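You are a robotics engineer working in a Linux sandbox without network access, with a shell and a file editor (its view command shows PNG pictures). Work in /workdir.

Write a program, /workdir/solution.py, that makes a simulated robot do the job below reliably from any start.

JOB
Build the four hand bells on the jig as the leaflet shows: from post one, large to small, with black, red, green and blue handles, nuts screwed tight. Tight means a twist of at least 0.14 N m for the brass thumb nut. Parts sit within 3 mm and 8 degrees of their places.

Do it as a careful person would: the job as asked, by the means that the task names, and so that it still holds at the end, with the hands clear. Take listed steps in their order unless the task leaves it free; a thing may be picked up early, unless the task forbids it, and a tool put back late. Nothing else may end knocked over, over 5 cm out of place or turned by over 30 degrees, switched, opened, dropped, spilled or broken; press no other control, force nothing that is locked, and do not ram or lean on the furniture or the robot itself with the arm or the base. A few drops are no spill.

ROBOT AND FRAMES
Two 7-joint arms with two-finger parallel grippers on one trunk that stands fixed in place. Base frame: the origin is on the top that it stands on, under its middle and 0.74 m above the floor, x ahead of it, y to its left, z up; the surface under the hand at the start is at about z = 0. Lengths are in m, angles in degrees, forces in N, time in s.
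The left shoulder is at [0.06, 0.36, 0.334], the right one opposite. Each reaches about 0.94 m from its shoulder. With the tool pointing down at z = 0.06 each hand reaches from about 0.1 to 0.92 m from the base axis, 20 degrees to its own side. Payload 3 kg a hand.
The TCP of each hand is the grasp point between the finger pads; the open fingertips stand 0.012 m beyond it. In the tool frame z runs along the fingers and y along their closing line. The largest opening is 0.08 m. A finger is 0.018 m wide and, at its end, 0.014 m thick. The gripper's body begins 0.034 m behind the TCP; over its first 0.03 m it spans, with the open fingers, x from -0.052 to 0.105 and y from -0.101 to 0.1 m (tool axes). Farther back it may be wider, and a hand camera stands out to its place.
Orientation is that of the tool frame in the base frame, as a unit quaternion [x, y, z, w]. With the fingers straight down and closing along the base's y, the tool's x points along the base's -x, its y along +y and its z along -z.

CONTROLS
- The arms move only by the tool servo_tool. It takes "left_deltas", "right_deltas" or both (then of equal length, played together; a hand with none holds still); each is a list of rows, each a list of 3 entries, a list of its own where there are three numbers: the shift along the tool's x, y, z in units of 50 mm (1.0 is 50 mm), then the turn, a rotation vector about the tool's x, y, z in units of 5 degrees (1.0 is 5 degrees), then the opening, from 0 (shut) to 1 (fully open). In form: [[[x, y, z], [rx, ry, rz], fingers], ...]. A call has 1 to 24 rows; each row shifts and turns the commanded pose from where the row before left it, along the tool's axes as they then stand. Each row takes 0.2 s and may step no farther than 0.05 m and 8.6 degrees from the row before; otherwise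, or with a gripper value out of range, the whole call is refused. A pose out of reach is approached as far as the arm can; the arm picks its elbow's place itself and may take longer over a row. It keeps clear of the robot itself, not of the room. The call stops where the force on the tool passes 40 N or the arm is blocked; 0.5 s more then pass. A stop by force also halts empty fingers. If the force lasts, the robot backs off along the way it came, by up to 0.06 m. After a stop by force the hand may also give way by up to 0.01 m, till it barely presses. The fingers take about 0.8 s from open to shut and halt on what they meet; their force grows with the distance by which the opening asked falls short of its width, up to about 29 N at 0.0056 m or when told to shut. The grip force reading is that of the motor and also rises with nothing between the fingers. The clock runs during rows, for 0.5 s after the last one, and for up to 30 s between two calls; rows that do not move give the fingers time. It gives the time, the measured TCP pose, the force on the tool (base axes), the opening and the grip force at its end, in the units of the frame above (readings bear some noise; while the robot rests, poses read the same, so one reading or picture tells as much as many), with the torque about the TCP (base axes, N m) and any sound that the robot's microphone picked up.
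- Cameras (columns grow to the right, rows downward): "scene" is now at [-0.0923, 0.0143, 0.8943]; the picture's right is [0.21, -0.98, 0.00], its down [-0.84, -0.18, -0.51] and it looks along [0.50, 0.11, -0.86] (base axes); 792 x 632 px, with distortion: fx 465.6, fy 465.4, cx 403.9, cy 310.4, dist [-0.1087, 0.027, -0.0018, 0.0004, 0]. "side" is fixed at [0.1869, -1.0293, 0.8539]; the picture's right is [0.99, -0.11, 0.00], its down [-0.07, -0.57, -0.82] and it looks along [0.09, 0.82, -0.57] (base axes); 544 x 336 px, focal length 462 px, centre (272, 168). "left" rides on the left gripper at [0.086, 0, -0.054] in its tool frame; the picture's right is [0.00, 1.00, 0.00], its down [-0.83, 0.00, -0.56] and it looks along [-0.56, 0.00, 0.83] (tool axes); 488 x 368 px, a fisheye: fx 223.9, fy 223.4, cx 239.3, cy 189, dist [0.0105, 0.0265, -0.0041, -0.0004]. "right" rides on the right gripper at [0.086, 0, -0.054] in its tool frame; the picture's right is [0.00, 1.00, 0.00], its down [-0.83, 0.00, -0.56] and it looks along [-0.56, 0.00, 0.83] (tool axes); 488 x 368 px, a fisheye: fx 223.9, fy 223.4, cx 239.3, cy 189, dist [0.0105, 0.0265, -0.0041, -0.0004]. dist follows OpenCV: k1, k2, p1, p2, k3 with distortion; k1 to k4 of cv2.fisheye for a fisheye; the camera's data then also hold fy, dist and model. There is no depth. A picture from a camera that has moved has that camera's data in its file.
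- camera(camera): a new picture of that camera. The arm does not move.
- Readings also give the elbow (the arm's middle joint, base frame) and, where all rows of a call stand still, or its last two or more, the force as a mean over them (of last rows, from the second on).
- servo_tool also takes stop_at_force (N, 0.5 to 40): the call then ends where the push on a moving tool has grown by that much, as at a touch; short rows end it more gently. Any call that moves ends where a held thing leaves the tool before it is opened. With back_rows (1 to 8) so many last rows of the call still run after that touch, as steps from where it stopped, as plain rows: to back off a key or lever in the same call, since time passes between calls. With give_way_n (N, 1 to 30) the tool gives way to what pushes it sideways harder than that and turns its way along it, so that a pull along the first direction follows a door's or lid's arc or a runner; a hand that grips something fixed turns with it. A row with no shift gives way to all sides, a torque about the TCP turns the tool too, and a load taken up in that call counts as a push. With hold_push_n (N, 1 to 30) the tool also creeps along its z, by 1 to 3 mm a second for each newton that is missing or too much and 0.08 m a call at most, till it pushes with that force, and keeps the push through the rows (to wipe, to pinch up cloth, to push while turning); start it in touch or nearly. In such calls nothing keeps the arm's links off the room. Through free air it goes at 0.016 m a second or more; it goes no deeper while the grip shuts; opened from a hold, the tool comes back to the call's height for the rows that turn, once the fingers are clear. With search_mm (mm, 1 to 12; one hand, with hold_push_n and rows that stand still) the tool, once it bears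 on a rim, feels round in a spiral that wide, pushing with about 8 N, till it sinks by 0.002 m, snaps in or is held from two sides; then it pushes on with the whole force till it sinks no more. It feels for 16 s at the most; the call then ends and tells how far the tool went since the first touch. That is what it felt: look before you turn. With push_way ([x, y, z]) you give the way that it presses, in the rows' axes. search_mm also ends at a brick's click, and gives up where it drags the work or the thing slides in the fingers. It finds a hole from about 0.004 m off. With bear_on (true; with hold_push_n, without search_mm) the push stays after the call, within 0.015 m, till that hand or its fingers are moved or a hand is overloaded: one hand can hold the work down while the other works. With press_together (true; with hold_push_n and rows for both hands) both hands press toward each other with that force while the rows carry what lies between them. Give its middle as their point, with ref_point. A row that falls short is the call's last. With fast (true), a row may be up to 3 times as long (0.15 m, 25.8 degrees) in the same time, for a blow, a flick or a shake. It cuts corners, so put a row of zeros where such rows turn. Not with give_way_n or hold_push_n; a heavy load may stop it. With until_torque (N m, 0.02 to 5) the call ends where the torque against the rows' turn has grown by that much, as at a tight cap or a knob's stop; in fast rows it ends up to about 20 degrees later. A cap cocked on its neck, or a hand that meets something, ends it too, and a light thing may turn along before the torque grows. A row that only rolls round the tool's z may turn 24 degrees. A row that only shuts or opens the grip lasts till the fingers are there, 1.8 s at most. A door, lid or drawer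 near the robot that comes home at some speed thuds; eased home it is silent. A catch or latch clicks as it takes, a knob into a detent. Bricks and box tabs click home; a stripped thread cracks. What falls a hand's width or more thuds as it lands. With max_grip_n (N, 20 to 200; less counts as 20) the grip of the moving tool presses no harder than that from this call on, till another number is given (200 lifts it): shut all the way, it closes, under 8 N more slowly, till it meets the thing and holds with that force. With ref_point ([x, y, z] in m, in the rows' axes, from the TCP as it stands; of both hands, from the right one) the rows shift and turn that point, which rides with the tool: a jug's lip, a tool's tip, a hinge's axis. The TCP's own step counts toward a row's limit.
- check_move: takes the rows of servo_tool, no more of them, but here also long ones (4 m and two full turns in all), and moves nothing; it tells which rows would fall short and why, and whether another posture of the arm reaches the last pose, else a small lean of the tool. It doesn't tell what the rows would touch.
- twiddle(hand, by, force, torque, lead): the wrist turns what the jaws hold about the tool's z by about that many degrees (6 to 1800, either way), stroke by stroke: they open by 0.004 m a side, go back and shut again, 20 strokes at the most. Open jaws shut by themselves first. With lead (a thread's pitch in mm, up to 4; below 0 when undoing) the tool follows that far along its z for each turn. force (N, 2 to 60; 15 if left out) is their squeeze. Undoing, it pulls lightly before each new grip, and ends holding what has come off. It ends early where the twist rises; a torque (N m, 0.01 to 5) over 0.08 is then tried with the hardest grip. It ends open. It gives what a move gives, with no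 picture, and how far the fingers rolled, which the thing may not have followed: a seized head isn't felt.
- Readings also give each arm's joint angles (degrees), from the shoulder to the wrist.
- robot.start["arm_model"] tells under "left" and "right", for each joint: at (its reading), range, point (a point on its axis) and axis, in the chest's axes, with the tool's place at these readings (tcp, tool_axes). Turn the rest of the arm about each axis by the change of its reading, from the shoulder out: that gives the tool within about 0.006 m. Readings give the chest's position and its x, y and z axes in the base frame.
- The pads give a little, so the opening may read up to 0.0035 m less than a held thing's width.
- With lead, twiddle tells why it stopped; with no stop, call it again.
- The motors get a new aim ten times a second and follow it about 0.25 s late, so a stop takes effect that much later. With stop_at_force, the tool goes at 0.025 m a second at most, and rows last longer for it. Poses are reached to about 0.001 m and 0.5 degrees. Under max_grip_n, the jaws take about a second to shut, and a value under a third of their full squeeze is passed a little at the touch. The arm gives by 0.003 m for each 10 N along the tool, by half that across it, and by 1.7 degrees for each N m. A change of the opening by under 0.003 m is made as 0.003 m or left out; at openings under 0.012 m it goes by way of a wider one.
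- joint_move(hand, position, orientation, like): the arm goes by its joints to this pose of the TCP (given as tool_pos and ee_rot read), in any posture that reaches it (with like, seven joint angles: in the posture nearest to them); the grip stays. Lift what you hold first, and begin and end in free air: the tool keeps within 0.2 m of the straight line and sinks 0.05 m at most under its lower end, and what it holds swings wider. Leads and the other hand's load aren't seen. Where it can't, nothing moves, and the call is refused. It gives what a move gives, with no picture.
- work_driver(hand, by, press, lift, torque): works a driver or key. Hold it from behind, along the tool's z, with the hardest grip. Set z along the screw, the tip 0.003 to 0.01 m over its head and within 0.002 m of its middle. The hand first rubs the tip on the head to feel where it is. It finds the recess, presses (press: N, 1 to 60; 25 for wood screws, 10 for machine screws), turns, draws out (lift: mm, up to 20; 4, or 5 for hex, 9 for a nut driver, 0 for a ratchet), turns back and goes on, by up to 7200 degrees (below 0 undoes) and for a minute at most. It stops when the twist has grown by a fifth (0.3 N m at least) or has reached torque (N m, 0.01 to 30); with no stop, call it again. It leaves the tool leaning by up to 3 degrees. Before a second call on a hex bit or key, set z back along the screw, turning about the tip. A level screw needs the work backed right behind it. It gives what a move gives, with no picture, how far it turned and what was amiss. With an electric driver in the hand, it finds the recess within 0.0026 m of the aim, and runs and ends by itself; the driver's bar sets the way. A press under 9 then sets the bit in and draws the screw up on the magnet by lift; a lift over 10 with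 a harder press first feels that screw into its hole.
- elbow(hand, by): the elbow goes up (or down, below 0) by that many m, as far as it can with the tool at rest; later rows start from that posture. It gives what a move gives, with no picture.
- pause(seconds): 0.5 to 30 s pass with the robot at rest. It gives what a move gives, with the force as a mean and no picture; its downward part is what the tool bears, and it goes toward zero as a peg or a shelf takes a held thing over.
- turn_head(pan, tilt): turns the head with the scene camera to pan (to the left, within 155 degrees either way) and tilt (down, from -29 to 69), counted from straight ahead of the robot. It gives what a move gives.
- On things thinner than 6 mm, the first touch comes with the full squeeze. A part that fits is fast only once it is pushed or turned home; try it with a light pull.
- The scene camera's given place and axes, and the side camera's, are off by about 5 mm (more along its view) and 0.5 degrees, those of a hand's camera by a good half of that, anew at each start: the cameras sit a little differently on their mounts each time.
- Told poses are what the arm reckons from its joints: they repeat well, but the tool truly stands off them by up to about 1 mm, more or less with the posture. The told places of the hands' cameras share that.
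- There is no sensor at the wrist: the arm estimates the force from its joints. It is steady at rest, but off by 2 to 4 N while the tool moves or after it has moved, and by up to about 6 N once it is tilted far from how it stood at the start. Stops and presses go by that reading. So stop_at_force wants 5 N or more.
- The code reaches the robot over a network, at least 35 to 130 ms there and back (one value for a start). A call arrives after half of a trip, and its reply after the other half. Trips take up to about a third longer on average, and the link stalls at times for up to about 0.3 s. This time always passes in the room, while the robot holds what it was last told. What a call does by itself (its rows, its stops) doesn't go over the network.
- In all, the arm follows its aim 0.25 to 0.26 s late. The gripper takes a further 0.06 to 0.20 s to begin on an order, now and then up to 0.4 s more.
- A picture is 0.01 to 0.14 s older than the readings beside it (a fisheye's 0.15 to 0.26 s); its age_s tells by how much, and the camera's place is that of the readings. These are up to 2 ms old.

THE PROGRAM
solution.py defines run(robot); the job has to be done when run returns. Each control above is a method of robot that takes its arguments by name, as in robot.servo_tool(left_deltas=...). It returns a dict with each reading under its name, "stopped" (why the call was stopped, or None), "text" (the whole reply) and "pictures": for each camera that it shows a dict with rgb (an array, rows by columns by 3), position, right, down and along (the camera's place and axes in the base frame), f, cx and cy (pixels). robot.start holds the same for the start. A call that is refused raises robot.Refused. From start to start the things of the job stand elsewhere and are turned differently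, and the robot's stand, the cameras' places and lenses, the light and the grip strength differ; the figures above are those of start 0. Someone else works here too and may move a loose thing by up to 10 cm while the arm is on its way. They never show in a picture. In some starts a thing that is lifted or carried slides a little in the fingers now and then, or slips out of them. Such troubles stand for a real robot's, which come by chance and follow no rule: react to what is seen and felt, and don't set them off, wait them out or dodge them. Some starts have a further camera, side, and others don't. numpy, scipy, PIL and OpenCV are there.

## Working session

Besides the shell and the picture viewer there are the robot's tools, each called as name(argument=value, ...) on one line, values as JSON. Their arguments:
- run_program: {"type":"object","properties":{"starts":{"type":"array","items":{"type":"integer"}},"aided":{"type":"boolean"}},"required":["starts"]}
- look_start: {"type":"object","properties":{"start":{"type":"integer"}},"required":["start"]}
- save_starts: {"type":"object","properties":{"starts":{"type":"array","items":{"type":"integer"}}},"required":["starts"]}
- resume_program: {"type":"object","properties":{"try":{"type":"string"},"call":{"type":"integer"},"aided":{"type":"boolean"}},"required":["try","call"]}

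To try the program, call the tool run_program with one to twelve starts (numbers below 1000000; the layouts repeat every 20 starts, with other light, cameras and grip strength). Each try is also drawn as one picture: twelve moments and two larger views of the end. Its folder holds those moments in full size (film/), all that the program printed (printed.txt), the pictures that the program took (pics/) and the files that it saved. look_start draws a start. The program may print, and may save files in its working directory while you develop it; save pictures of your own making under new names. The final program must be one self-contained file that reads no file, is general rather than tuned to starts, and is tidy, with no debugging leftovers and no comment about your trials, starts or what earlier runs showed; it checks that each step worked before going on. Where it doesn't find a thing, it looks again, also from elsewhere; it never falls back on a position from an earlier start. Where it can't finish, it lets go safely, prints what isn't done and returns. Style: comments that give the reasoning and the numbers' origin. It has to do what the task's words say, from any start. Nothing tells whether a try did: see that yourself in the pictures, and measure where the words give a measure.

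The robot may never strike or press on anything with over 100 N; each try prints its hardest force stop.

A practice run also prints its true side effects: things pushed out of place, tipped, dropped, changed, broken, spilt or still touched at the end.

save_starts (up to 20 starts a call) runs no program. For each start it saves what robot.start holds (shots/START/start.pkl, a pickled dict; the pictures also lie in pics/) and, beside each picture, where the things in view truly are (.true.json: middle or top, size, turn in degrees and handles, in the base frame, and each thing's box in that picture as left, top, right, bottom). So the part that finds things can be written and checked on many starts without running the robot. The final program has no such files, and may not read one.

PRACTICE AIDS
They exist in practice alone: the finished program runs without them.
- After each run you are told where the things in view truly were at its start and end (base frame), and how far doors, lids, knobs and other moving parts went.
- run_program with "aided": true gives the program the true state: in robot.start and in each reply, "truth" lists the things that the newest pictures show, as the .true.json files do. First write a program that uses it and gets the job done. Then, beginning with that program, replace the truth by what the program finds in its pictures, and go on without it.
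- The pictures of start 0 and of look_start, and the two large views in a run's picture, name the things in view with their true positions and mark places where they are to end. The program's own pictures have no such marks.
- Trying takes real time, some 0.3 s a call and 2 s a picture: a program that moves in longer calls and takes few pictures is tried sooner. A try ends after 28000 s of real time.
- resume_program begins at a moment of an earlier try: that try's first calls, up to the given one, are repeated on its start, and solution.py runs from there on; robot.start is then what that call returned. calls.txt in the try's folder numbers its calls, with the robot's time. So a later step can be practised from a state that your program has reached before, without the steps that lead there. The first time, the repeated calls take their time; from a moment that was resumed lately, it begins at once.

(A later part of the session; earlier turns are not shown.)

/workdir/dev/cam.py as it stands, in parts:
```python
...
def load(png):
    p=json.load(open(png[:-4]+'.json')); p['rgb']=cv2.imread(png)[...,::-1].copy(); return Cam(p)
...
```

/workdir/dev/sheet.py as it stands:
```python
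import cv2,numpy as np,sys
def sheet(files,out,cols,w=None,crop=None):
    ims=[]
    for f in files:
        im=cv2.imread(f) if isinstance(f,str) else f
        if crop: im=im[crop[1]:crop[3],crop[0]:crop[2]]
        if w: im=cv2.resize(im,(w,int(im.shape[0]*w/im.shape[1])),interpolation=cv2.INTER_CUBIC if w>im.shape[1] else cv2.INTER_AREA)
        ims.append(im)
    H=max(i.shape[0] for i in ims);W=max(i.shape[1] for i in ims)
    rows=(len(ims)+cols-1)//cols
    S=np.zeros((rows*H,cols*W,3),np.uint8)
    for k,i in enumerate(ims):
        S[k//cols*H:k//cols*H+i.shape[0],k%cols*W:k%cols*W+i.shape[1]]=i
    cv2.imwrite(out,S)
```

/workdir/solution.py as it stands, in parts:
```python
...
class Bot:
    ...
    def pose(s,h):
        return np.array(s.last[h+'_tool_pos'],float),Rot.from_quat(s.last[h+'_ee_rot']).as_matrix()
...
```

resume_program(try="009_start0", call=257, aided=true)

```text
start 0: the program ran to its end; ended at 494 s after 36 calls; force stops 0; side effects: none; picture: runs/010_start0/film.png
truly, at the start (base frame, m): hand bell jig middle [0.295, 0.19, 0.035], turned -90.0 degrees; clapper rod middle [0.43, 0.57, 0.078], turned -90.0 degrees; bell cup middle [0.35, 0.447, 0.031], turned 90.0 degrees; copper ferrule middle [0.301, -0.051, 0.011], turned -50.0 degrees; black bell handle middle [0.232, -0.25, 0.026], turned 118.0 degrees; clapper rod middle [0.43, 0.52, 0.078], turned -90.0 degrees; bell cup middle [0.28, 0.526, 0.029], turned 17.0 degrees; copper ferrule middle [0.355, -0.078, 0.011], turned -146.0 degrees; red bell handle middle [0.41, -0.063, 0.032], turned -92.0 degrees; clapper rod middle [0.43, 0.47, 0.078], turned -90.0 degrees; bell cup middle [0.35, 0.543, 0.027], turned 90.0 degrees; copper ferrule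 middle [0.305, -0.131, 0.011], turned -7.0 degrees; green bell handle middle [0.369, -0.211, 0.032], turned 7.0 degrees; clapper rod middle [0.43, 0.42, 0.078], turned -90.0 degrees; bell cup middle [0.235, 0.421, 0.025], turned 58.0 degrees; copper ferrule middle [0.204, -0.189, 0.005], turned -171.0 degrees
truly, at the end (base frame, m): hand bell jig middle [0.295, 0.19, 0.035], turned -90.0 degrees; clapper rod middle [0.43, 0.57, 0.078], turned -90.0 degrees; bell cup middle [0.295, 0.073, 0.05], turned 85.0 degrees; copper ferrule middle [0.301, -0.051, 0.011], turned -50.0 degrees; black bell handle middle [0.232, -0.25, 0.026], turned 118.0 degrees; clapper rod middle [0.43, 0.52, 0.078], turned -90.0 degrees; bell cup middle [0.28, 0.526, 0.029], turned 17.0 degrees; copper ferrule middle [0.355, -0.078, 0.011], turned -146.0 degrees; red bell handle middle [0.295, 0.072, 0.111], turned -96.0 degrees; clapper rod middle [0.43, 0.47, 0.078], turned -90.0 degrees; bell cup middle [0.35, 0.543, 0.027], turned 90.0 degrees; copper ferrule middle [0.295, 0.073, 0.08], turned 84.0 degrees; green bell handle middle [0.369, -0.211, 0.032], turned 7.0 degrees; bell cup middle [0.235, 0.421, 0.025], turned 58.0 degrees; copper ferrule middle [0.204, -0.189, 0.005], turned -171.0 degrees; blue bell handle middle [0.324, -0.194, 0.032], turned 82.0 degrees
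 455.3 r go         [294.1  72.2 152. ] [-0.4  0.   0.1] F [0.6, 0.8, -0.7] T [-0.08, 0.04, 0.02] gap 0.0317 0.1 q [-38 -45 100 135  61  54  64] 
 456.3 r go         [294.1  72.2 152. ] [-0.4  0.   0.1] F [0.5, 0.6, -0.7] T [-0.11, 0.08, 0.02] gap 0.0196 29.0 q [-38 -45 100 135  61  54  64] 
roll -0.0001 yaw -43.3 Tz 0.03 gap 0.0196 [] None
roll -0.0001 yaw -43.3 Tz 0.02 gap 0.0196 [] None
roll -0.0001 yaw -43.3 Tz 0.03 gap 0.0196 [] None
roll -0.0001 yaw -43.3 Tz 0.02 gap 0.0196 [] None
roll 3 yaw -46.1 Tz 0.24 gap 0.0196 [] None
roll 3 yaw -48.7 Tz 0.22 gap 0.0196 [] None
roll 3 yaw -51.8 Tz 0.23 gap 0.0196 [] None
roll 3 yaw -54.9 Tz 0.22 gap 0.0196 [] None
roll 3 yaw -57.7 Tz 0.23 gap 0.0196 [] None
roll 3 yaw -60.7 Tz 0.3 gap 0.0196 [] None
roll 3 yaw -63.9 Tz 0.24 gap 0.0199 [] None
roll 3 yaw -67.0 Tz 0.21 gap 0.0199 [] None
roll 3 yaw -69.9 Tz 0.14 gap 0.0201 [] None
roll 3 yaw -72.7 Tz 0.1 gap 0.0201 [] None
roll 3 yaw -76.0 Tz 0.14 gap 0.0201 [] None
roll 3 yaw -79.2 Tz 0.1 gap 0.0199 [] None
roll 3 yaw -82.1 Tz 0.03 gap 0.0198 [] None
roll 3 yaw -85.0 Tz 0.03 gap 0.0196 [] None
roll 3 yaw -88.1 Tz 0.15 gap 0.0196 [] None
roll 3 yaw -91.0 Tz 0.25 gap 0.0196 [] None
roll 3 yaw -93.9 Tz 0.31 gap 0.0196 [] None
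roll 3 yaw -96.6 Tz 0.31 gap 0.0196 [] None
roll 3 yaw -99.2 Tz 0.3 gap 0.0198 [] None
roll 3 yaw -99.2 Tz 0.28 gap 0.0198 [] None
roll 3 yaw -99.3 Tz 0.26 gap 0.0198 [] None
roll 3 yaw -99.3 Tz 0.25 gap 0.0198 [] None
roll 3 yaw -99.3 Tz 0.25 gap 0.0198 [] None
roll 3 yaw -99.3 Tz 0.24 gap 0.0198 [] None
roll 3 yaw -99.3 Tz 0.23 gap 0.0198 [] None
roll 3 yaw -99.3 Tz 0.22 gap 0.0198 [] None
 493.6 r go         [293.4  72.2 151.8] [-0.6 -0.3 -0.2] F [0.2, 0.7, 0.0] T [-0.11, -0.06, 0.09] gap 0.0317 0.1 q [-37 -48  98 135  64  56 119] 
 494.3 r go         [293.7  72.2 161.1] [ -0.3  -0.3 -20.9] F [0.2, 0.8, 0.3] T [-0.15, -0.01, -0.05] gap 0.0317 0.0 q [-36 -50  96 135  64  58 119] ["right hand out of reach, approached as far as the arm can: row 1 (row 1: the arm would meet the robot's body; short by 0.021 m and 0.0 degrees)"]
   truth hand bell jig [0.295, 0.19, 0.035] -90.0 0 [0.0, 0.07]
   truth bell cup [0.295, 0.073, 0.05] 85.0 0 [0.026, 0.075]
   truth red bell handle [0.295, 0.072, 0.111] -96.0 0 [0.085, 0.137]
   truth copper ferrule [0.295, 0.073, 0.08] 84.0 0 [0.075, 0.085]
```

```bash
cd /workdir/dev
ls ../shots/0 ../shots/0/pics; ls ../runs/002_start0/pics | head -50; python -c "
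from sheet import sheet
sheet(['../shots/%d/pics/000_scene.png'%i for i in (0,3,6,7,8,13)],'a.png',3,w=660,crop=(130,60,790,560))"
```

```text
../shots/0:
pics
start.pkl

../shots/0/pics:
000_left.json
000_left.png
000_left.true.json
000_right.json
000_right.png
000_right.true.json
000_scene.json
000_scene.png
000_scene.true.json
000_side.json
000_side.png
000_side.true.json
000_left.json
000_left.png
000_right.json
000_right.png
000_scene.json
000_scene.png
000_side.json
000_side.png
003_right.json
003_right.png
005_right.json
005_right.png
008_right.json
008_right.png
010_right.json
010_right.png
012_right.json
012_right.png
014_right.json
014_right.png
017_right.json
017_right.png
019_right.json
019_right.png
021_right.json
021_right.png
023_right.json
023_right.png
026_right.json
026_right.png
029_left.json
029_left.png
031_left.json
031_left.png
034_left.json
034_left.png
037_left.json
037_left.png
040_left.json
040_left.png
042_left.json
042_left.png
044_left.json
044_left.png
```

View /workdir/dev/a.png

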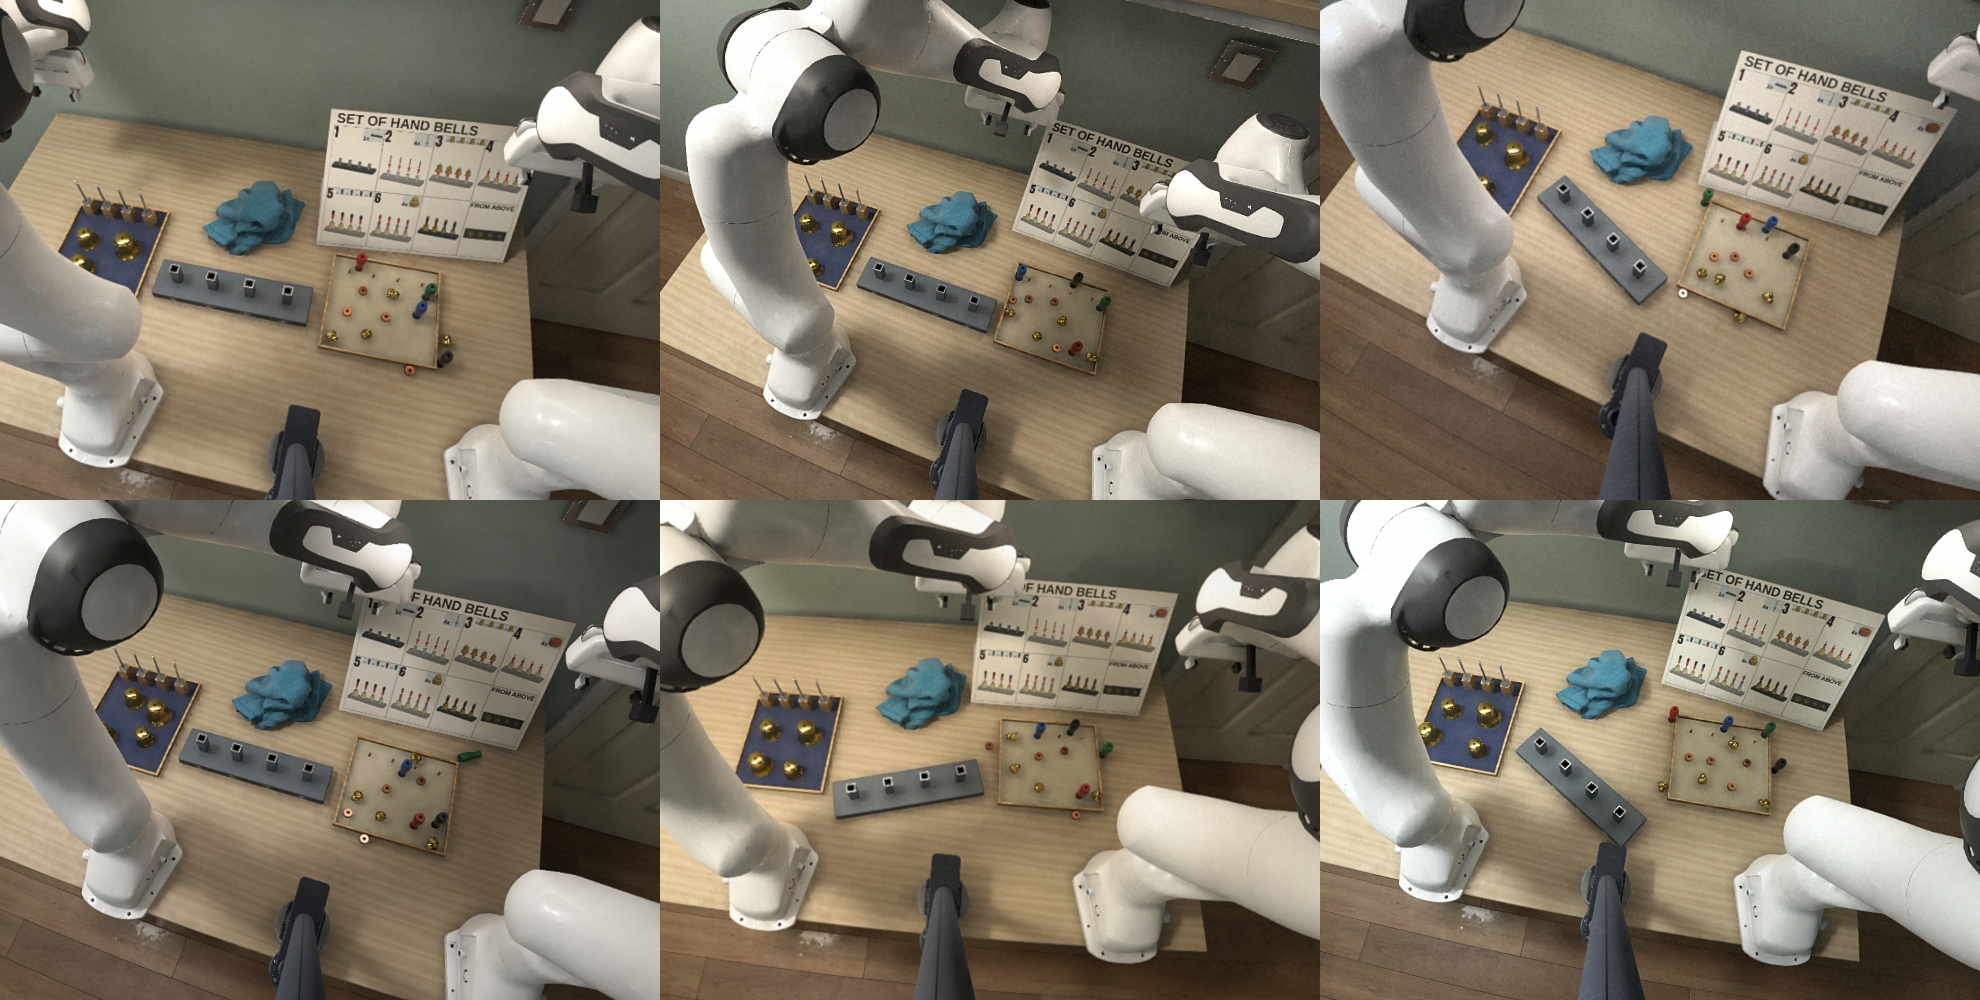

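```bash
cd /workdir/dev; python -c "
from sheet import sheet
import glob
f=sorted(glob.glob('../runs/002_start0/pics/0*_right.png'))[1:]+sorted(glob.glob('../runs/002_start0/pics/0*_left.png'))[1:]
print(f)
sheet(f[:16],'a.png',4)"
```

```text
['../runs/002_start0/pics/003_right.png', '../runs/002_start0/pics/005_right.png', '../runs/002_start0/pics/008_right.png', '../runs/002_start0/pics/010_right.png', '../runs/002_start0/pics/012_right.png', '../runs/002_start0/pics/014_right.png', '../runs/002_start0/pics/017_right.png', '../runs/002_start0/pics/019_right.png', '../runs/002_start0/pics/021_right.png', '../runs/002_start0/pics/023_right.png', '../runs/002_start0/pics/026_right.png', '../runs/002_start0/pics/029_left.png', '../runs/002_start0/pics/031_left.png', '../runs/002_start0/pics/034_left.png', '../runs/002_start0/pics/037_left.png', '../runs/002_start0/pics/040_left.png', '../runs/002_start0/pics/042_left.png', '../runs/002_start0/pics/044_left.png']
```

View /workdir/dev/a.png

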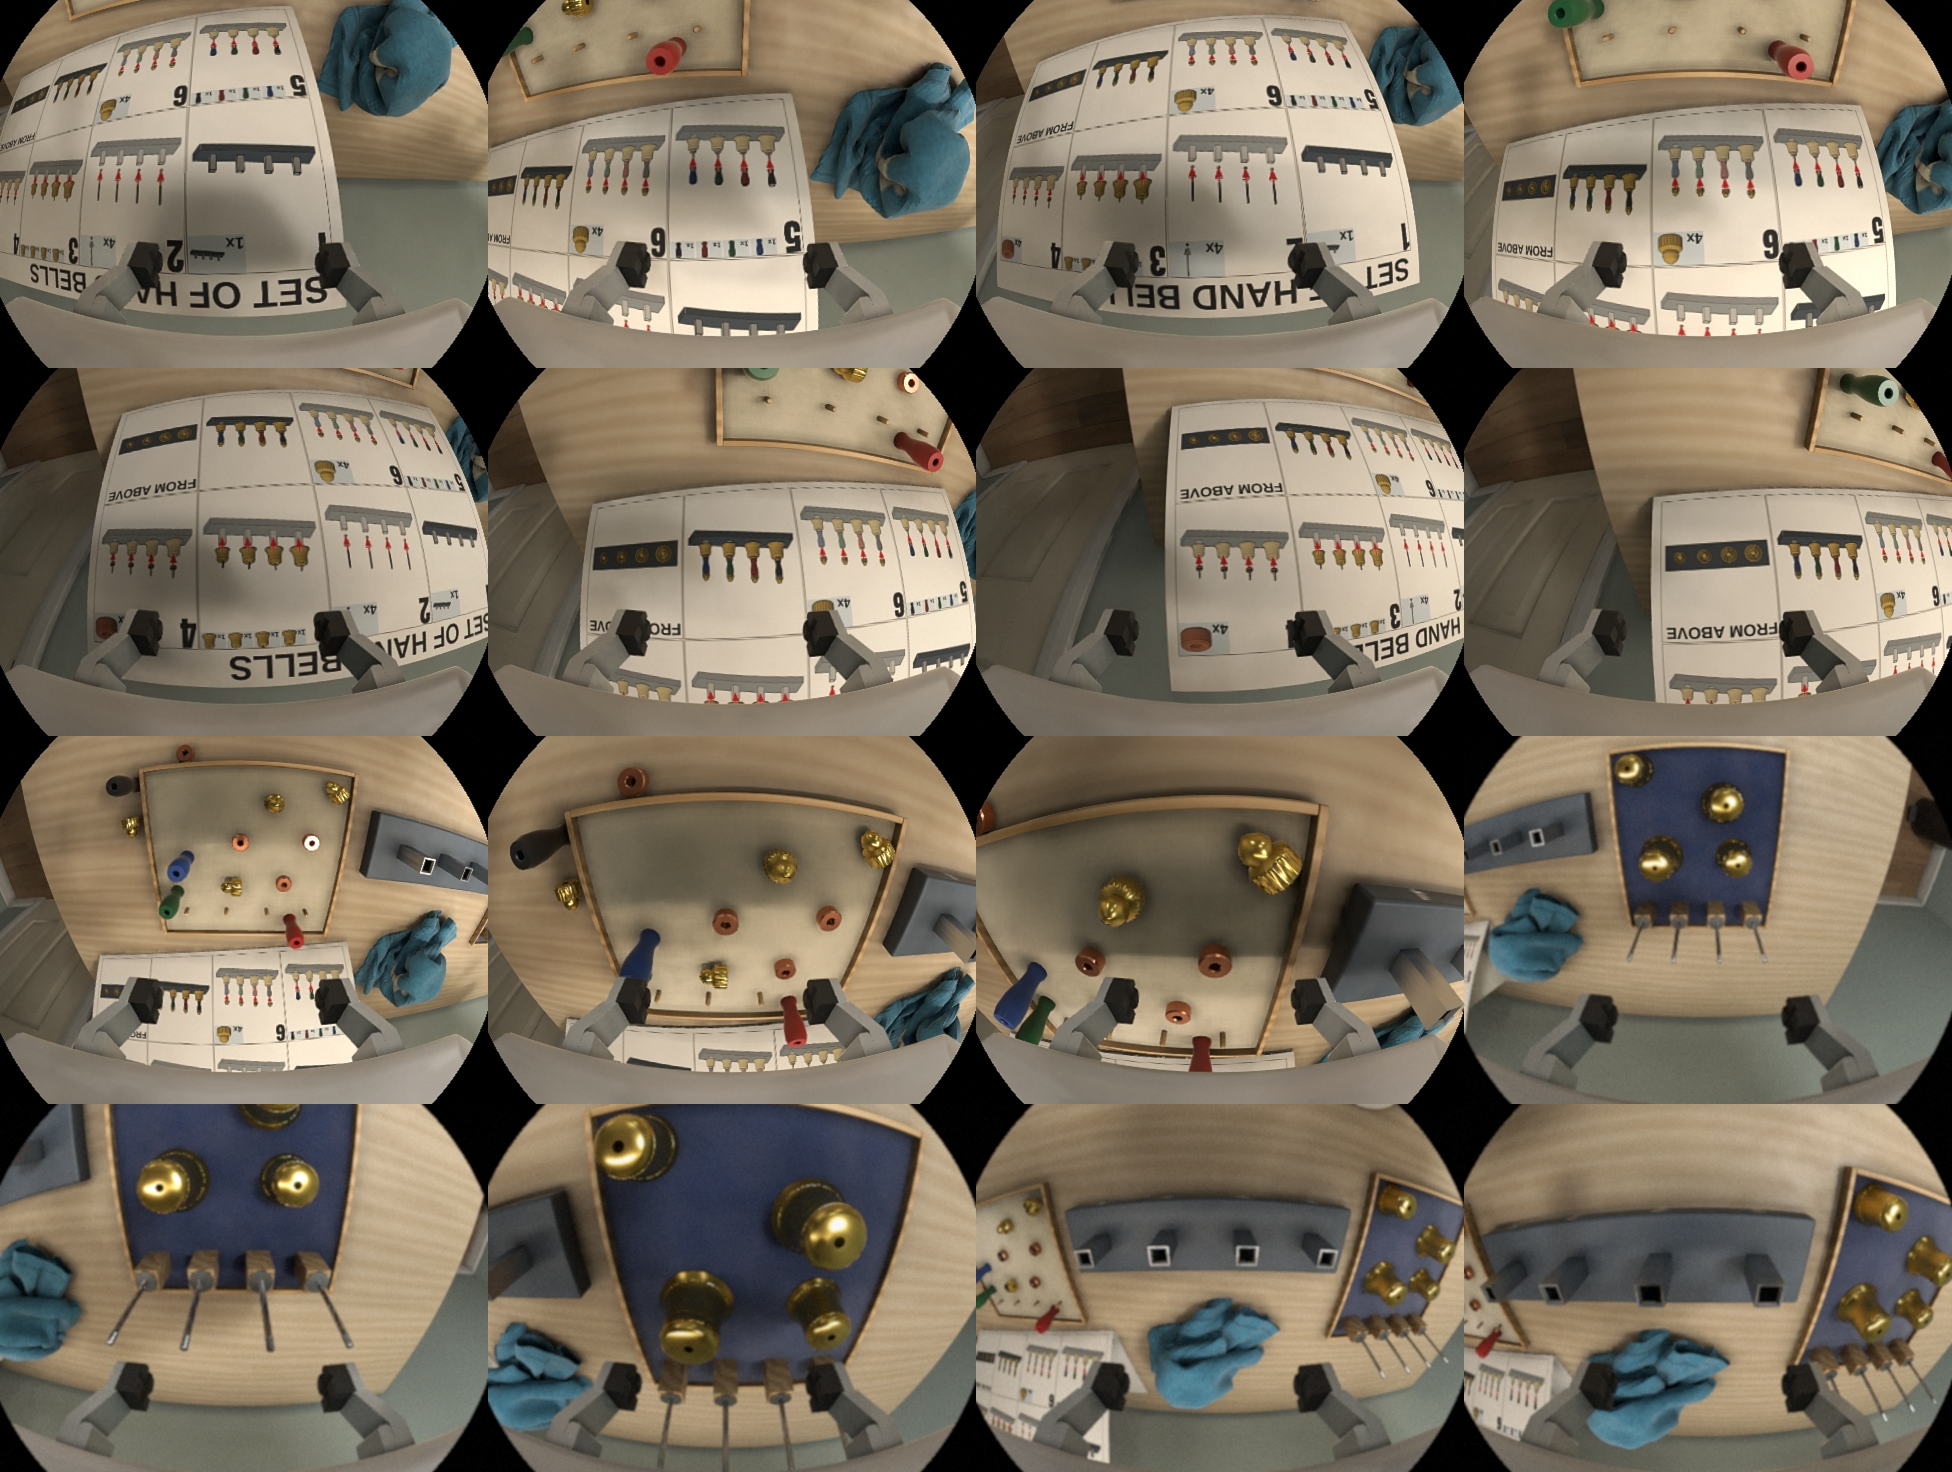

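```bash
cd /workdir/dev; cat ../runs/002_start0/pics/017_right.json; echo; cat ../runs/002_start0/pics/000_scene.json; echo; python - <<'E'
import pickle
d=pickle.load(open('../shots/0/start.pkl','rb'))
print([k for k in d]); print({k:(v if k!='rgb' else v.shape) for k,v in d['pictures']['right'].items()})
print(d['text'][-700:])
E
grep -n "jm\|JM" ../runs/00[5-9]_start0/printed.txt | head -20 | cut -c1-260
```

```text
{"position": [0.4502, -0.3298, 0.2919], "right": [0.0034, 1.0, 0.0065], "down": [0.6884, -0.007, 0.7253], "along": [0.7253, 0.002, -0.6884], "f": 223.9, "cx": 239.3, "cy": 189.0, "fy": 223.4, "dist": [0.0105, 0.0265, -0.0041, -0.0004], "model": "fisheye", "age_s": 0.206}
{"position": [-0.0923, 0.0143, 0.8943], "right": [0.2075, -0.9782, 0.0], "down": [-0.8414, -0.1784, -0.5101], "along": [0.499, 0.1058, -0.8601], "f": 465.6, "cx": 403.9, "cy": 310.4, "fy": 465.4, "dist": [-0.1087, 0.027, -0.0018, 0.0004, 0], "model": "radial", "age_s": 0.037}
['stopped', 'text', 't', 'left_tool_pos', 'left_ee_rot', 'left_ft_force', 'left_torque', 'left_finger_gap', 'left_grasp_force', 'left_joint angles', 'left_elbow', 'right_tool_pos', 'right_ee_rot', 'right_ft_force', 'right_torque', 'right_finger_gap', 'right_grasp_force', 'right_joint angles', 'right_elbow', 'chest position', 'chest axes', 'head pan, tilt', 'pictures', 'arm_model']
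{'position': array([ 0.3649, -0.3307,  0.3795]), 'right': array([-3.0e-04,  1.0e+00, -1.1e-03]), 'down': array([0.8278, 0.0009, 0.561 ]), 'along': array([ 5.610e-01, -7.000e-04, -8.279e-01]), 'f': 223.9, 'cx': 239.3, 'cy': 189.0, 'fy': 223.4, 'dist': array([ 0.0105,  0.0265, -0.0041, -0.0004]), 'model': 'fisheye', 'age_s': 0.197, 'rgb': (368, 488, 3)}
tool_pos: [0.5381, 0.6133, 0.266]
left_ee_rot: [0.0, 1.0, 0.0, 0.0]
left_ft_force: [0.0, -0.1, 0.1]
left_torque: [0.0, 0.0, 0.0]
left_finger_gap: 0.08
left_grasp_force: 0.2
left_joint angles: [-10.5, 3.4, -17.5, 124.9, 1.3, 51.9, -28.9]
left_elbow: [0.151, 0.402, 0.6451]
right_tool_pos: [0.4511, -0.3312, 0.3246]
right_ee_rot: [-0.001, 1.0, 0.0, -0.001]
right_ft_force: [0.2, 0.1, -0.1]
right_torque: [0.0, 0.01, 0.01]
right_finger_gap: 0.08
right_grasp_force: 0.1
right_joint angles: [0.4, -26.9, 3.6, 147.0, 1.9, 60.0, 2.6]
right_elbow: [-0.01, -0.355, 0.6531]
chest position: [0.0002, 0.0, 0.334]
chest axes: [[1.0, 0.0004, 0.0], [-0.0004, 1.0, 0.0], [0.0, 0.0, 1.0]]
head pan, tilt: [12.0, 59.3]
../runs/005_start0/printed.txt:1:   1.9 r jm         [ 329.5 -250.2  249.5] [-0.5 -0.2 -0.5] F [0.4, 1.0, -0.1] T [-0.09, 0.16, 0.05] gap 0.08 0.0 q [-17 -54  43 167  38  64  -7]  
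../runs/005_start0/printed.txt:2:   3.7 l jm         [429.5 419.9 249.7] [-0.5 -0.1 -0.3] F [0.4, 2.4, 1.2] T [-0.04, 0.26, -0.08] gap 0.08 0.1 q [-10 -24   1 156   1  47 -10]  
../runs/006_start0/printed.txt:1:   1.9 r jm         [ 330.  -250.5  250.2] [ 0.  -0.5  0.2] F [0.0, 0.9, -0.1] T [-0.08, 0.13, 0.05] gap 0.08 0.2 q [-17 -54  43 167  38  64  -8] 
../runs/006_start0/printed.txt:4:   8.0 l jm         [429.5 420.1 250.1] [-0.5  0.1  0.1] F [0.4, 2.5, 1.3] T [-0.12, 0.2, 0.14] gap 0.08 0.0 q [-10 -24   1 156   1  47 -10] 
```

```bash
cd /workdir/dev; python - <<'E'
import pickle,numpy as np,json
np.set_printoptions(precision=3,suppress=True,linewidth=170)
for i in range(20):
    d=pickle.load(open(f'../shots/{i}/start.pkl','rb'))
    T=json.load(open(f'../shots/{i}/pics/000_scene.true.json'))
    T=T if isinstance(T,list) else T.get('things',T)
    j=[t for t in T if 'jig' in t['name']][0]
    print(i,d['chest position'],d['chest axes'][0],np.array(d['left_tool_pos']),np.array(d['right_tool_pos']),d['head pan, tilt'],j['centre'],j['yaw'],'side' in d['pictures'])
print(j)
E
```

```text
0 [0.0002, 0.0, 0.334] [1.0, 0.0004, 0.0] [0.538 0.613 0.266] [ 0.451 -0.331  0.325] [12.0, 59.3] [0.295, 0.19, 0.035] -90.0 True
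1 [0.0001, 0.0, 0.334] [1.0, 0.0004, 0.0] [0.65  0.168 0.254] [ 0.593 -0.337  0.35 ] [14.5, 63.2] [0.295, 0.19, 0.035] -90.0 True
2 [0.0002, 0.0001, 0.3341] [1.0, 0.0004, 0.0] [0.555 0.073 0.271] [ 0.509 -0.364  0.281] [9.7, 63.7] [0.295, 0.19, 0.035] -90.0 True
3 [0.0001, -0.0001, 0.3341] [1.0, 0.0004, 0.0] [0.621 0.11  0.262] [ 0.452 -0.286  0.261] [20.3, 59.4] [0.273, 0.18, 0.035] -91.0 True
4 [-0.0, 0.0, 0.3341] [1.0, 0.0, 0.0] [0.587 0.218 0.344] [ 0.555 -0.339  0.32 ] [23.3, 58.6] [0.295, 0.19, 0.035] -90.0 True
5 [0.0, -0.0001, 0.3338] [1.0, 0.0004, 0.0] [0.588 0.085 0.292] [ 0.438 -0.335  0.336] [19.8, 62.1] [0.295, 0.19, 0.035] -90.0 True
6 [-0.0001, 0.0001, 0.334] [1.0, 0.0004, 0.0] [0.633 0.218 0.348] [ 0.578 -0.335  0.339] [24.8, 68.2] [0.247, 0.184, 0.035] -114.0 True
7 [-0.0, -0.0, 0.334] [1.0, 0.0004, 0.0] [0.555 0.072 0.279] [ 0.465 -0.386  0.316] [17.4, 62.7] [0.295, 0.19, 0.035] -90.0 True
8 [-0.0002, -0.0001, 0.3341] [1.0, 0.0004, 0.0] [ 0.53  -0.004  0.282] [ 0.431 -0.486  0.273] [4.9, 63.8] [0.233, 0.096, 0.035] 105.0 True
9 [0.0, 0.0001, 0.3339] [1.0, 0.0004, 0.0] [0.544 0.13  0.341] [ 0.582 -0.341  0.306] [16.3, 52.3] [0.295, 0.19, 0.035] -90.0 True
10 [0.0, -0.0001, 0.334] [1.0, 0.0004, 0.0] [0.577 0.017 0.314] [ 0.494 -0.455  0.271] [7.4, 65.2] [0.225, 0.089, 0.035] -64.0 True
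11 [0.0, -0.0002, 0.3339] [1.0, 0.0004, 0.0] [0.63  0.179 0.29 ] [ 0.563 -0.281  0.329] [19.4, 63.3] [0.295, 0.19, 0.035] -90.0 True
12 [-0.0002, 0.0003, 0.334] [1.0, 0.0004, 0.0] [0.462 0.149 0.335] [ 0.517 -0.353  0.275] [11.7, 62.7] [0.295, 0.19, 0.035] -90.0 True
13 [0.0001, 0.0001, 0.334] [1.0, 0.0004, 0.0] [ 0.594 -0.03   0.297] [ 0.451 -0.494  0.352] [10.0, 65.2] [0.213, 0.096, 0.035] -123.0 True
14 [-0.0, 0.0, 0.3339] [1.0, 0.0004, 0.0] [0.593 0.238 0.333] [ 0.486 -0.214  0.328] [18.1, 61.9] [0.217, 0.185, 0.035] 87.0 True
15 [0.0001, -0.0001, 0.334] [1.0, 0.0004, 0.0] [0.538 0.034 0.268] [ 0.456 -0.493  0.25 ] [6.3, 63.3] [0.248, 0.097, 0.035] 106.0 True
16 [-0.0001, -0.0, 0.3342] [1.0, 0.0, 0.0] [0.458 0.495 0.296] [ 0.426 -0.46   0.355] [1.6, 67.0] [0.214, 0.103, 0.035] 130.0 True
17 [0.0, 0.0001, 0.3338] [1.0, 0.0, 0.0] [0.559 0.092 0.289] [ 0.433 -0.291  0.263] [20.1, 61.5] [0.331, 0.193, 0.035] 90.0 True
18 [-0.0, -0.0001, 0.334] [1.0, 0.0004, 0.0] [0.57  0.117 0.276] [ 0.494 -0.411  0.327] [13.4, 62.2] [0.26, 0.201, 0.035] 85.0 True
19 [0.0001, 0.0, 0.3341] [1.0, 0.0004, 0.0] [0.597 0.121 0.349] [ 0.451 -0.259  0.352] [19.3, 62.0] [0.295, 0.19, 0.035] -90.0 True
{'name': 'hand bell jig', 'centre': [0.295, 0.19, 0.035], 'size': [0.33, 0.084, 0.07], 'yaw': -90.0, 'tilt': 0, 'foot_top_z': [0.0, 0.07], 'box': [319, 288, 461, 360]}
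```

```bash
cd /workdir/dev; cat > p1_core.py <<'E'
"""Builds four hand bells on their jig: rods, cups, ferrules, handles and nuts, as the leaflet shows.

Lengths are in metres and angles in degrees, in the base frame unless a comment says otherwise.
"""
import math
import time

import cv2
import numpy as np
from scipy import ndimage
from scipy.optimize import least_squares
from scipy.spatial.transform import Rotation

MM = 0.001
UP = np.array([0.0, 0.0, 1.0])


class Trouble(Exception):
    """A step did not work out; the caller looks again and retries, or gives the step up."""


# ---------------------------------------------------------------------------------- geometry

def unit(v):
    return v / np.linalg.norm(v, axis=-1, keepdims=True)


def heading(yaw):
    """The level unit vector at this angle from the base's x."""
    return np.array([math.cos(math.radians(yaw)), math.sin(math.radians(yaw)), 0.0])


def bearing(v):
    return math.degrees(math.atan2(v[1], v[0]))


def wrap(angle, period=360.0):
    return (angle + period / 2) % period - period / 2


def at(point, z):
    return np.array([point[0], point[1], z])


def apart(a, b):
    """Distance as seen from above."""
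    return math.hypot(a[0] - b[0], a[1] - b[1])


def hand_axes(yaw, pitch=0.0):
    """Tool axes (columns). At pitch 0 the fingers point down and the hand's camera faces `yaw`;
    a positive pitch turns the hand about its closing line so that the camera rises."""
    return Rotation.from_euler("yz", [pitch, yaw], degrees=True).as_matrix() @ np.diag([-1.0, 1.0, -1.0])


# -------------------------------------------------------------------------------- kinematics

# Link lengths and joint ranges as robot.start["arm_model"] lays them out.
UPPER_ARM, FOREARM, KNEE, WRIST_OFFSET, HAND_LENGTH = 0.316, 0.384, 0.0825, 0.088, 0.207
SHOULDER = {"left": np.array([0.06, 0.36, 0.334]), "right": np.array([0.06, -0.36, 0.334])}
# The fourth joint is kept above 45: the arm is straight, and can pull no more, at 27.
JOINT_LOW = np.array([-164, -99, -164, 45, -164, -33, -209])
JOINT_HIGH = np.array([164, 99, 164, 174, 164, 179, 119])


def angle_about(a, b, axis):
    return np.degrees(np.arctan2((np.cross(a, b) * axis).sum(-1), (a * b).sum(-1)))


def postures(side, point, axes):
    """Joint angles (rows) that reach a tool pose. The last joint is swept; it fixes the wrist's
    centre, the triangle shoulder-elbow-wrist gives the elbow, and the joint axes give the rest."""
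    mirror = 1 if side == "right" else -1
    q7 = np.tile(np.arange(JOINT_LOW[6], JOINT_HIGH[6], 3.0), 2)
    branch = np.repeat([1, -1], len(q7) // 2)
    roll = np.radians(q7 * mirror)[:, None]
    offset = -np.cos(roll) * axes[:, 0] + np.sin(roll) * axes[:, 1]
    axis6 = np.cross(offset, axes[:, 2])
    span = point - HAND_LENGTH * axes[:, 2] - WRIST_OFFSET * offset - SHOULDER[side]
    length, along = np.linalg.norm(span, axis=1), unit(span)
    upper, fore = math.hypot(UPPER_ARM, KNEE), math.hypot(FOREARM, KNEE)
    with np.errstate(invalid="ignore", divide="ignore"):
        inner = np.arccos((upper ** 2 + fore ** 2 - length ** 2) / (2 * upper * fore))
        q4 = np.pi - inner + math.atan2(KNEE, UPPER_ARM) + math.atan2(KNEE, FOREARM)
        slant = np.arcsin(upper * np.sin(inner) / length) + math.atan2(KNEE, FOREARM)
        share = (along * axis6).sum(1)
        across = unit(axis6 - share[:, None] * along)
        cosine = -share / np.sqrt(1 - share ** 2) / np.tan(slant)
        swing = cosine[:, None] * across + (branch * np.sqrt(1 - cosine ** 2))[:, None] * np.cross(along, across)
    axis5 = np.cos(slant)[:, None] * along + np.sin(slant)[:, None] * swing
    axis4 = np.cross(along, swing)
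    axis3 = np.cos(slant - q4)[:, None] * along + np.sin(slant - q4)[:, None] * swing
    q5, q6 = angle_about(axis4, axis6, axis5), angle_about(axis5, axes[:, 2], axis6)
    found = []
    for lean in (1, -1):
        q1 = np.arctan2(lean * axis3[:, 1], lean * axis3[:, 0])
        q2 = lean * np.arccos(np.clip(axis3[:, 2], -1, 1))
        q3 = angle_about(np.c_[-np.sin(q1), np.cos(q1), 0 * q1], axis4, axis3)
        found.append(np.c_[mirror * np.degrees(q1), np.degrees(q2), mirror * q3, np.degrees(q4), mirror * q5, q6, q7])
    found = np.vstack(found)
    return found[np.isfinite(found).all(1)]


def best_posture(side, point, axes):
    """The easiest elbow-up posture for a pose and its ease (higher is better), or (None, -inf)."""
    q = postures(side, point, axes)
    # A degree of the elbow's range is worth more travel of the hand than one of any other joint.
    room = (np.minimum(q - JOINT_LOW, JOINT_HIGH - q) * [1, 1, 1, 2.5, 1, 1, 1]).min(1)
    usable = (room > 8) & (abs(q[:, 2]) < 60) & (abs(q[:, 4]) < 75)
    if not usable.any():
        return None, -math.inf
    ease = np.where(usable, np.minimum(room, 40) - 0.25 * abs(q[:, 2]) - 0.1 * abs(q[:, 4]), -math.inf)
    return q[ease.argmax()], ease.max()


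# ------------------------------------------------------------------------------------ cameras

CAMERA_IN_TOOL = np.array([0.086, 0.0, -0.054])


class View:
    """A picture with its camera. `mount` corrects the told camera pose: a shift and a rotation
    vector (radians), both in the camera's own axes."""

    def __init__(self, picture, mount=np.zeros(6)):
        self.picture = picture
        self.rgb = np.asarray(picture["rgb"], np.float32)
        told = Rotation.from_matrix([picture["right"], picture["down"], picture["along"]]).as_matrix()
        self.axes = Rotation.from_rotvec(mount[3:]).as_matrix().T @ told
        self.eye = np.asarray(picture["position"], float) + mount[:3] @ told
        self.focal = np.array([picture["f"], picture.get("fy", picture["f"])])
        self.centre = np.array([picture["cx"], picture["cy"]])
        self.dist = np.asarray(picture.get("dist", np.zeros(5)), float)
        self.fisheye = picture.get("model") == "fisheye"

    def pixels(self, points):
        """Picture coordinates of points (any array with 3 in its last axis)."""
        c = (np.asarray(points) - self.eye) @ self.axes.T
        k = self.dist
        if self.fisheye:
            radius = np.hypot(c[..., 0], c[..., 1]) + 1e-12
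            angle = np.arctan2(radius, c[..., 2])
            a2 = angle * angle
            scale = angle * (1 + a2 * (k[0] + a2 * (k[1] + a2 * (k[2] + a2 * k[3])))) / radius
            flat = c[..., :2] * scale[..., None]
        else:
            x, y = (np.clip(c[..., i] / np.maximum(c[..., 2], 1e-6), -2, 2) for i in (0, 1))
            r2 = x * x + y * y
            scale = 1 + r2 * (k[0] + r2 * (k[1] + r2 * k[4]))
            flat = np.stack([x * scale + 2 * k[2] * x * y + k[3] * (r2 + 2 * x * x),
                             y * scale + 2 * k[3] * x * y + k[2] * (r2 + 2 * y * y)], -1)
        return flat * self.focal + self.centre

    def sample(self, image, points):
        """Values of a picture-sized image at 3D points; 0 outside the picture."""
        uv = self.pixels(points).astype(np.float32)
        rows = uv.reshape(-1, uv.shape[-2], 2)
        values = cv2.remap(image, rows[..., 0], rows[..., 1], cv2.INTER_LINEAR)
        return values.reshape(uv.shape[:-1] + image.shape[2:])


# --------------------------------------------------------------------------------------- arms

FULL_OPENING = 0.08
TRAVEL_Z = 0.27
STILL = [0.0, 0.0, 0.0]


class Arm:
    """One arm. Rows of servo_tool add up on the commanded pose, so that pose is kept here as
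    `point` and `axes`; `reached` is what the arm tells."""

    def __init__(self, robot, side):
        self.robot, self.side = robot, side
        self.reply = robot.start
        self.opening = self.reading("finger_gap")
        self.mount = np.zeros(6)
        self.take_stock()

    def reading(self, name):
        return self.reply[f"{self.side}_{name}"]

    @property
    def reached(self):
        return np.array(self.reading("tool_pos"), float)

    def take_stock(self):
        self.point, self.axes = self.reached, Rotation.from_quat(self.reading("ee_rot")).as_matrix()

    def rows_to(self, point, axes, step):
        """Equal rows from the commanded pose to a new one (a row may turn 8.6 degrees at most)."""
        turn = Rotation.from_matrix(self.axes.T @ axes).as_rotvec()
        count = max(1, math.ceil(np.linalg.norm(point - self.point) / step), math.ceil(np.degrees(np.linalg.norm(turn)) / 8))
        grip = min(1.0, self.opening / FULL_OPENING)
        rows = []
        for i in range(count):
            frame = self.axes @ Rotation.from_rotvec(turn * i / count).as_matrix()
            shift = frame.T @ (point - self.point) / count
            rows.append([(shift / 0.05).tolist(), (np.degrees(turn / count) / 5).tolist(), grip])
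        return rows

    def glide(self, point=None, axes=None, step=0.04, **options):
        """Moves the tool along a straight line. Returns whether a stop cut the move short."""
        point = self.point if point is None else np.asarray(point, float)
        axes = self.axes if axes is None else axes
        rows = self.rows_to(point, axes, step)
        for first in range(0, len(rows), 24):
            self.reply = self.robot.servo_tool(**{f"{self.side}_deltas": rows[first:first + 24]}, **options)
            if self.reply["stopped"]:
                break
        if self.reply["stopped"] or np.linalg.norm(self.reached - point) > 4 * MM:
            self.take_stock()
        else:
            self.point, self.axes = point, axes
        return bool(self.reply["stopped"])

    def travel(self, point, axes):
        """Goes to a pose by way of the travel height, in the best posture for it."""
        high = at(point, max(point[2], TRAVEL_Z))
        posture = best_posture(self.side, high, axes)[0]
        if posture is None:
            raise Trouble(f"the {self.side} arm cannot reach {np.round(point, 3)}")
        if self.point[2] < TRAVEL_Z - MM:
            self.glide(at(self.point, TRAVEL_Z))
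        try:
            self.reply = self.robot.joint_move(hand=self.side, position=high.tolist(), like=posture.tolist(),
                                               orientation=Rotation.from_matrix(axes).as_quat().tolist())
        except self.robot.Refused as refusal:
            raise Trouble(f"the {self.side} arm finds no way: {refusal}") from None
        self.point, self.axes = high, axes
        if high[2] > point[2] + MM:
            self.glide(point)

    def look(self):
        # A fisheye's picture is up to 0.26 s old, so the arm has to have been at rest that long.
        time.sleep(0.4)
        return View(self.robot.camera(camera=self.side)["pictures"][self.side], self.mount)


def viewpoint(target, distance, yaw, lean, pitch):
    """Tool pose that puts the hand's camera `distance` from a target, seeing it toward `yaw`
    at `lean` from straight down."""
    axes = hand_axes(yaw, pitch)
    sight = math.sin(math.radians(lean)) * heading(yaw) - math.cos(math.radians(lean)) * UP
    return target - distance * sight - axes @ CAMERA_IN_TOOL, axes
E
cat > mk.sh <<'E'
#!/bin/bash
# usage: mk.sh part1 part2 ... [< body]  -> builds ../solution.py from the parts and stdin
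cd /workdir/dev
( for p in "$@"; do cat $p; echo; echo; done; [ -t 0 ] || cat ) > ../solution.py
python -m py_compile ../solution.py
E
chmod +x mk.sh
python - <<'E'
from p1_core import *
import time
for side,s in(('right',-1),('left',1)):
  print(side)
  for z in (0.02,0.16,0.27):
    print(z,[ (r,round(max(best_posture(side,SHOULDER[side]*[1,1,0]+r*heading(-40*s)+z*UP,hand_axes(-40*s+y))[1] for y in (0,)),0)) for r in (0.24,0.26,0.28,0.3,0.32,0.34,0.4,0.6,0.7,0.74,0.76,0.78,0.8,0.82)])
t=time.time()
for i in range(100):best_posture('left',np.array([.4,.3,.1]),hand_axes(0))
print(time.time()-t)
E
```

```text
right
0.02 [(0.24, np.float64(-10.0)), (0.26, np.float64(1.0)), (0.28, np.float64(13.0)), (0.3, np.float64(22.0)), (0.32, np.float64(26.0)), (0.34, np.float64(29.0)), (0.4, np.float64(39.0)), (0.6, np.float64(40.0)), (0.7, np.float64(39.0)), (0.74, np.float64(39.0)), (0.76, np.float64(35.0)), (0.78, np.float64(20.0)), (0.8, -inf), (0.82, -inf)]
0.16 [(0.24, -inf), (0.26, -inf), (0.28, -inf), (0.3, np.float64(-10.0)), (0.32, np.float64(9.0)), (0.34, np.float64(18.0)), (0.4, np.float64(38.0)), (0.6, np.float64(39.0)), (0.7, np.float64(39.0)), (0.74, np.float64(39.0)), (0.76, np.float64(39.0)), (0.78, np.float64(32.0)), (0.8, -inf), (0.82, -inf)]
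0.27 [(0.24, np.float64(-7.0)), (0.26, np.float64(-1.0)), (0.28, np.float64(11.0)), (0.3, np.float64(18.0)), (0.32, np.float64(26.0)), (0.34, np.float64(33.0)), (0.4, np.float64(39.0)), (0.6, np.float64(38.0)), (0.7, np.float64(39.0)), (0.74, np.float64(39.0)), (0.76, np.float64(39.0)), (0.78, np.float64(7.0)), (0.8, -inf), (0.82, -inf)]
left
0.02 [(0.24, np.float64(-10.0)), (0.26, np.float64(1.0)), (0.28, np.float64(13.0)), (0.3, np.float64(22.0)), (0.32, np.float64(26.0)), (0.34, np.float64(29.0)), (0.4, np.float64(39.0)), (0.6, np.float64(40.0)), (0.7, np.float64(39.0)), (0.74, np.float64(39.0)), (0.76, np.float64(35.0)), (0.78, np.float64(20.0)), (0.8, -inf), (0.82, -inf)]
0.16 [(0.24, -inf), (0.26, -inf), (0.28, -inf), (0.3, np.float64(-10.0)), (0.32, np.float64(9.0)), (0.34, np.float64(18.0)), (0.4, np.float64(38.0)), (0.6, np.float64(39.0)), (0.7, np.float64(39.0)), (0.74, np.float64(39.0)), (0.76, np.float64(39.0)), (0.78, np.float64(32.0)), (0.8, -inf), (0.82, -inf)]
0.27 [(0.24, np.float64(-7.0)), (0.26, np.float64(-1.0)), (0.28, np.float64(11.0)), (0.3, np.float64(18.0)), (0.32, np.float64(26.0)), (0.34, np.float64(33.0)), (0.4, np.float64(39.0)), (0.6, np.float64(38.0)), (0.7, np.float64(39.0)), (0.74, np.float64(39.0)), (0.76, np.float64(39.0)), (0.78, np.float64(7.0)), (0.8, -inf), (0.82, -inf)]
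0.04534769058227539
```

```bash
cd /workdir/dev; cat > t.py <<'E'
from p1_core import *
np.set_printoptions(precision=0,suppress=True,linewidth=170)
S=SHOULDER['left']*[1,1,0]
def fam(p,R):
    Q=postures('left',p,R)
    if len(Q)==0: return '.'
    room=(np.minimum(Q-JOINT_LOW,JOINT_HIGH-Q)*[1,1,1,2.5,1,1,1]).min(1)
    ok=(room>6)&(abs(Q[:,2])<100)
    n=(ok&(abs(Q[:,4])<75)).any(); f=(ok&(abs(Q[:,4])>110)).any(); m=(ok&(abs(Q[:,4])>=75)&(abs(Q[:,4])<=110)).any()
    return 'B' if n and f else 'n' if n else 'f' if f else 'm' if m else '.'
zs=(0.03,0.06,0.09,0.12,0.15,0.18,0.22,0.27,0.32)
print('z',zs)
for name,yaw,sg in(('inward',20,1),('outward',20,-1),('tangent',110,1)):
  for tilt in (0,15,30,45,60):
    if tilt==0 and name!='inward':continue
    print(f'{name:8s}{tilt:3d}',' '.join(f"{r:.2f}:"+''.join(fam(S+r*heading(20)+z*UP,hand_axes(yaw,sg*tilt)) for z in zs) for r in (0.14,0.17,0.2,0.23,0.26,0.29,0.32)))
print(hand_axes(0,30)[:,2])
E
python t.py; python - <<'E'
import json,numpy as np
for i in range(20):
    T=json.load(open(f'/workdir/shots/{i}/pics/000_scene.true.json'))
    for c in ('side','left','right'):
        T+=[t for t in json.load(open(f'/workdir/shots/{i}/pics/000_{c}.true.json')) if t['centre'] not in [u['centre'] for u in T]]
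    f=lambda n:[(t['centre'][0],t['centre'][1],round(float(np.hypot(t['centre'][0]-.06,t['centre'][1]-.36)),2)) for t in T if n in t['name']]
    print(i,f('cup'),[r[2] for r in f('rod')])
E
```

```text
z (0.03, 0.06, 0.09, 0.12, 0.15, 0.18, 0.22, 0.27, 0.32)
inward    0 0.14:ff....... 0.17:ffff..... 0.20:ffff....n 0.23:ffff...nn 0.26:Bfff..nnn 0.29:BBBnnnnnn 0.32:BBBnnnnnn
inward   15 0.14:fff.....n 0.17:ff.....nn 0.20:ff....nnn 0.23:Bnnnnnnnn 0.26:nnnnnnnnn 0.29:nnnnnnnnn 0.32:nnnnnnnnn
inward   30 0.14:m.....nnn 0.17:nnnnnnnnn 0.20:nnnnnnnnn 0.23:nnnnnnnnn 0.26:nnnnnnnnn 0.29:nnnnnnnnn 0.32:nnnnnnnnn
inward   45 0.14:nnnnnnnnn 0.17:nnnnnnnnn 0.20:nnnnnnnnn 0.23:nnnnnnnnn 0.26:nnnnnnnnn 0.29:nnnnnnnnn 0.32:nnnnnnnnn
inward   60 0.14:nnnnnnnnn 0.17:nnnnnnnnn 0.20:nnnnnnnnn 0.23:nnnnnnnnn 0.26:nnnnnnnnn 0.29:nnnnnnnnn 0.32:nnnnnnnnn
outward  15 0.14:......... 0.17:......... 0.20:f....f... 0.23:ffffff... 0.26:ffffff..n 0.29:ffffff..n 0.32:fBBBffnnn
outward  30 0.14:......... 0.17:......... 0.20:......... 0.23:......... 0.26:.....ff.. 0.29:ffffffff. 0.32:ffffffff.
outward  45 0.14:......... 0.17:......... 0.20:......... 0.23:......... 0.26:........f 0.29:.......ff 0.32:.....ffff
outward  60 0.14:ff....... 0.17:f........ 0.20:ff....... 0.23:ff....... 0.26:ff....... 0.29:ff....... 0.32:f.......f
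tangent  15 0.14:ffff..... 0.17:ffff....n 0.20:ffff....n 0.23:ffff...nn 0.26:BBf...nnn 0.29:BBBnnnnnn 0.32:BBnnnnnnn
tangent  30 0.14:fff.....n 0.17:fff.....n 0.20:fff....nn 0.23:Bff...nnn 0.26:BBnnnnnnn 0.29:BBnnnnnnn 0.32:Bnnnnnnnn
tangent  45 0.14:f......nn 0.17:m......nn 0.20:Bm...mnnn 0.23:Bnnnnnnnn 0.26:Bnnnnnnnn 0.29:Bnnnnnnnn 0.32:Bnnnnnnnn
tangent  60 0.14:nnnnnnnnn 0.17:nnnnnnnnn 0.20:nnnnnnnnn 0.23:nnnnnnnnn 0.26:nnnnnnnnn 0.29:nnnnnnnnn 0.32:nnnnnnnnn
[-0.  0. -1.]Traceback (most recent call last):
  File "<stdin>", line 5, in <module>
TypeError: string indices must be integers, not 'str'
```

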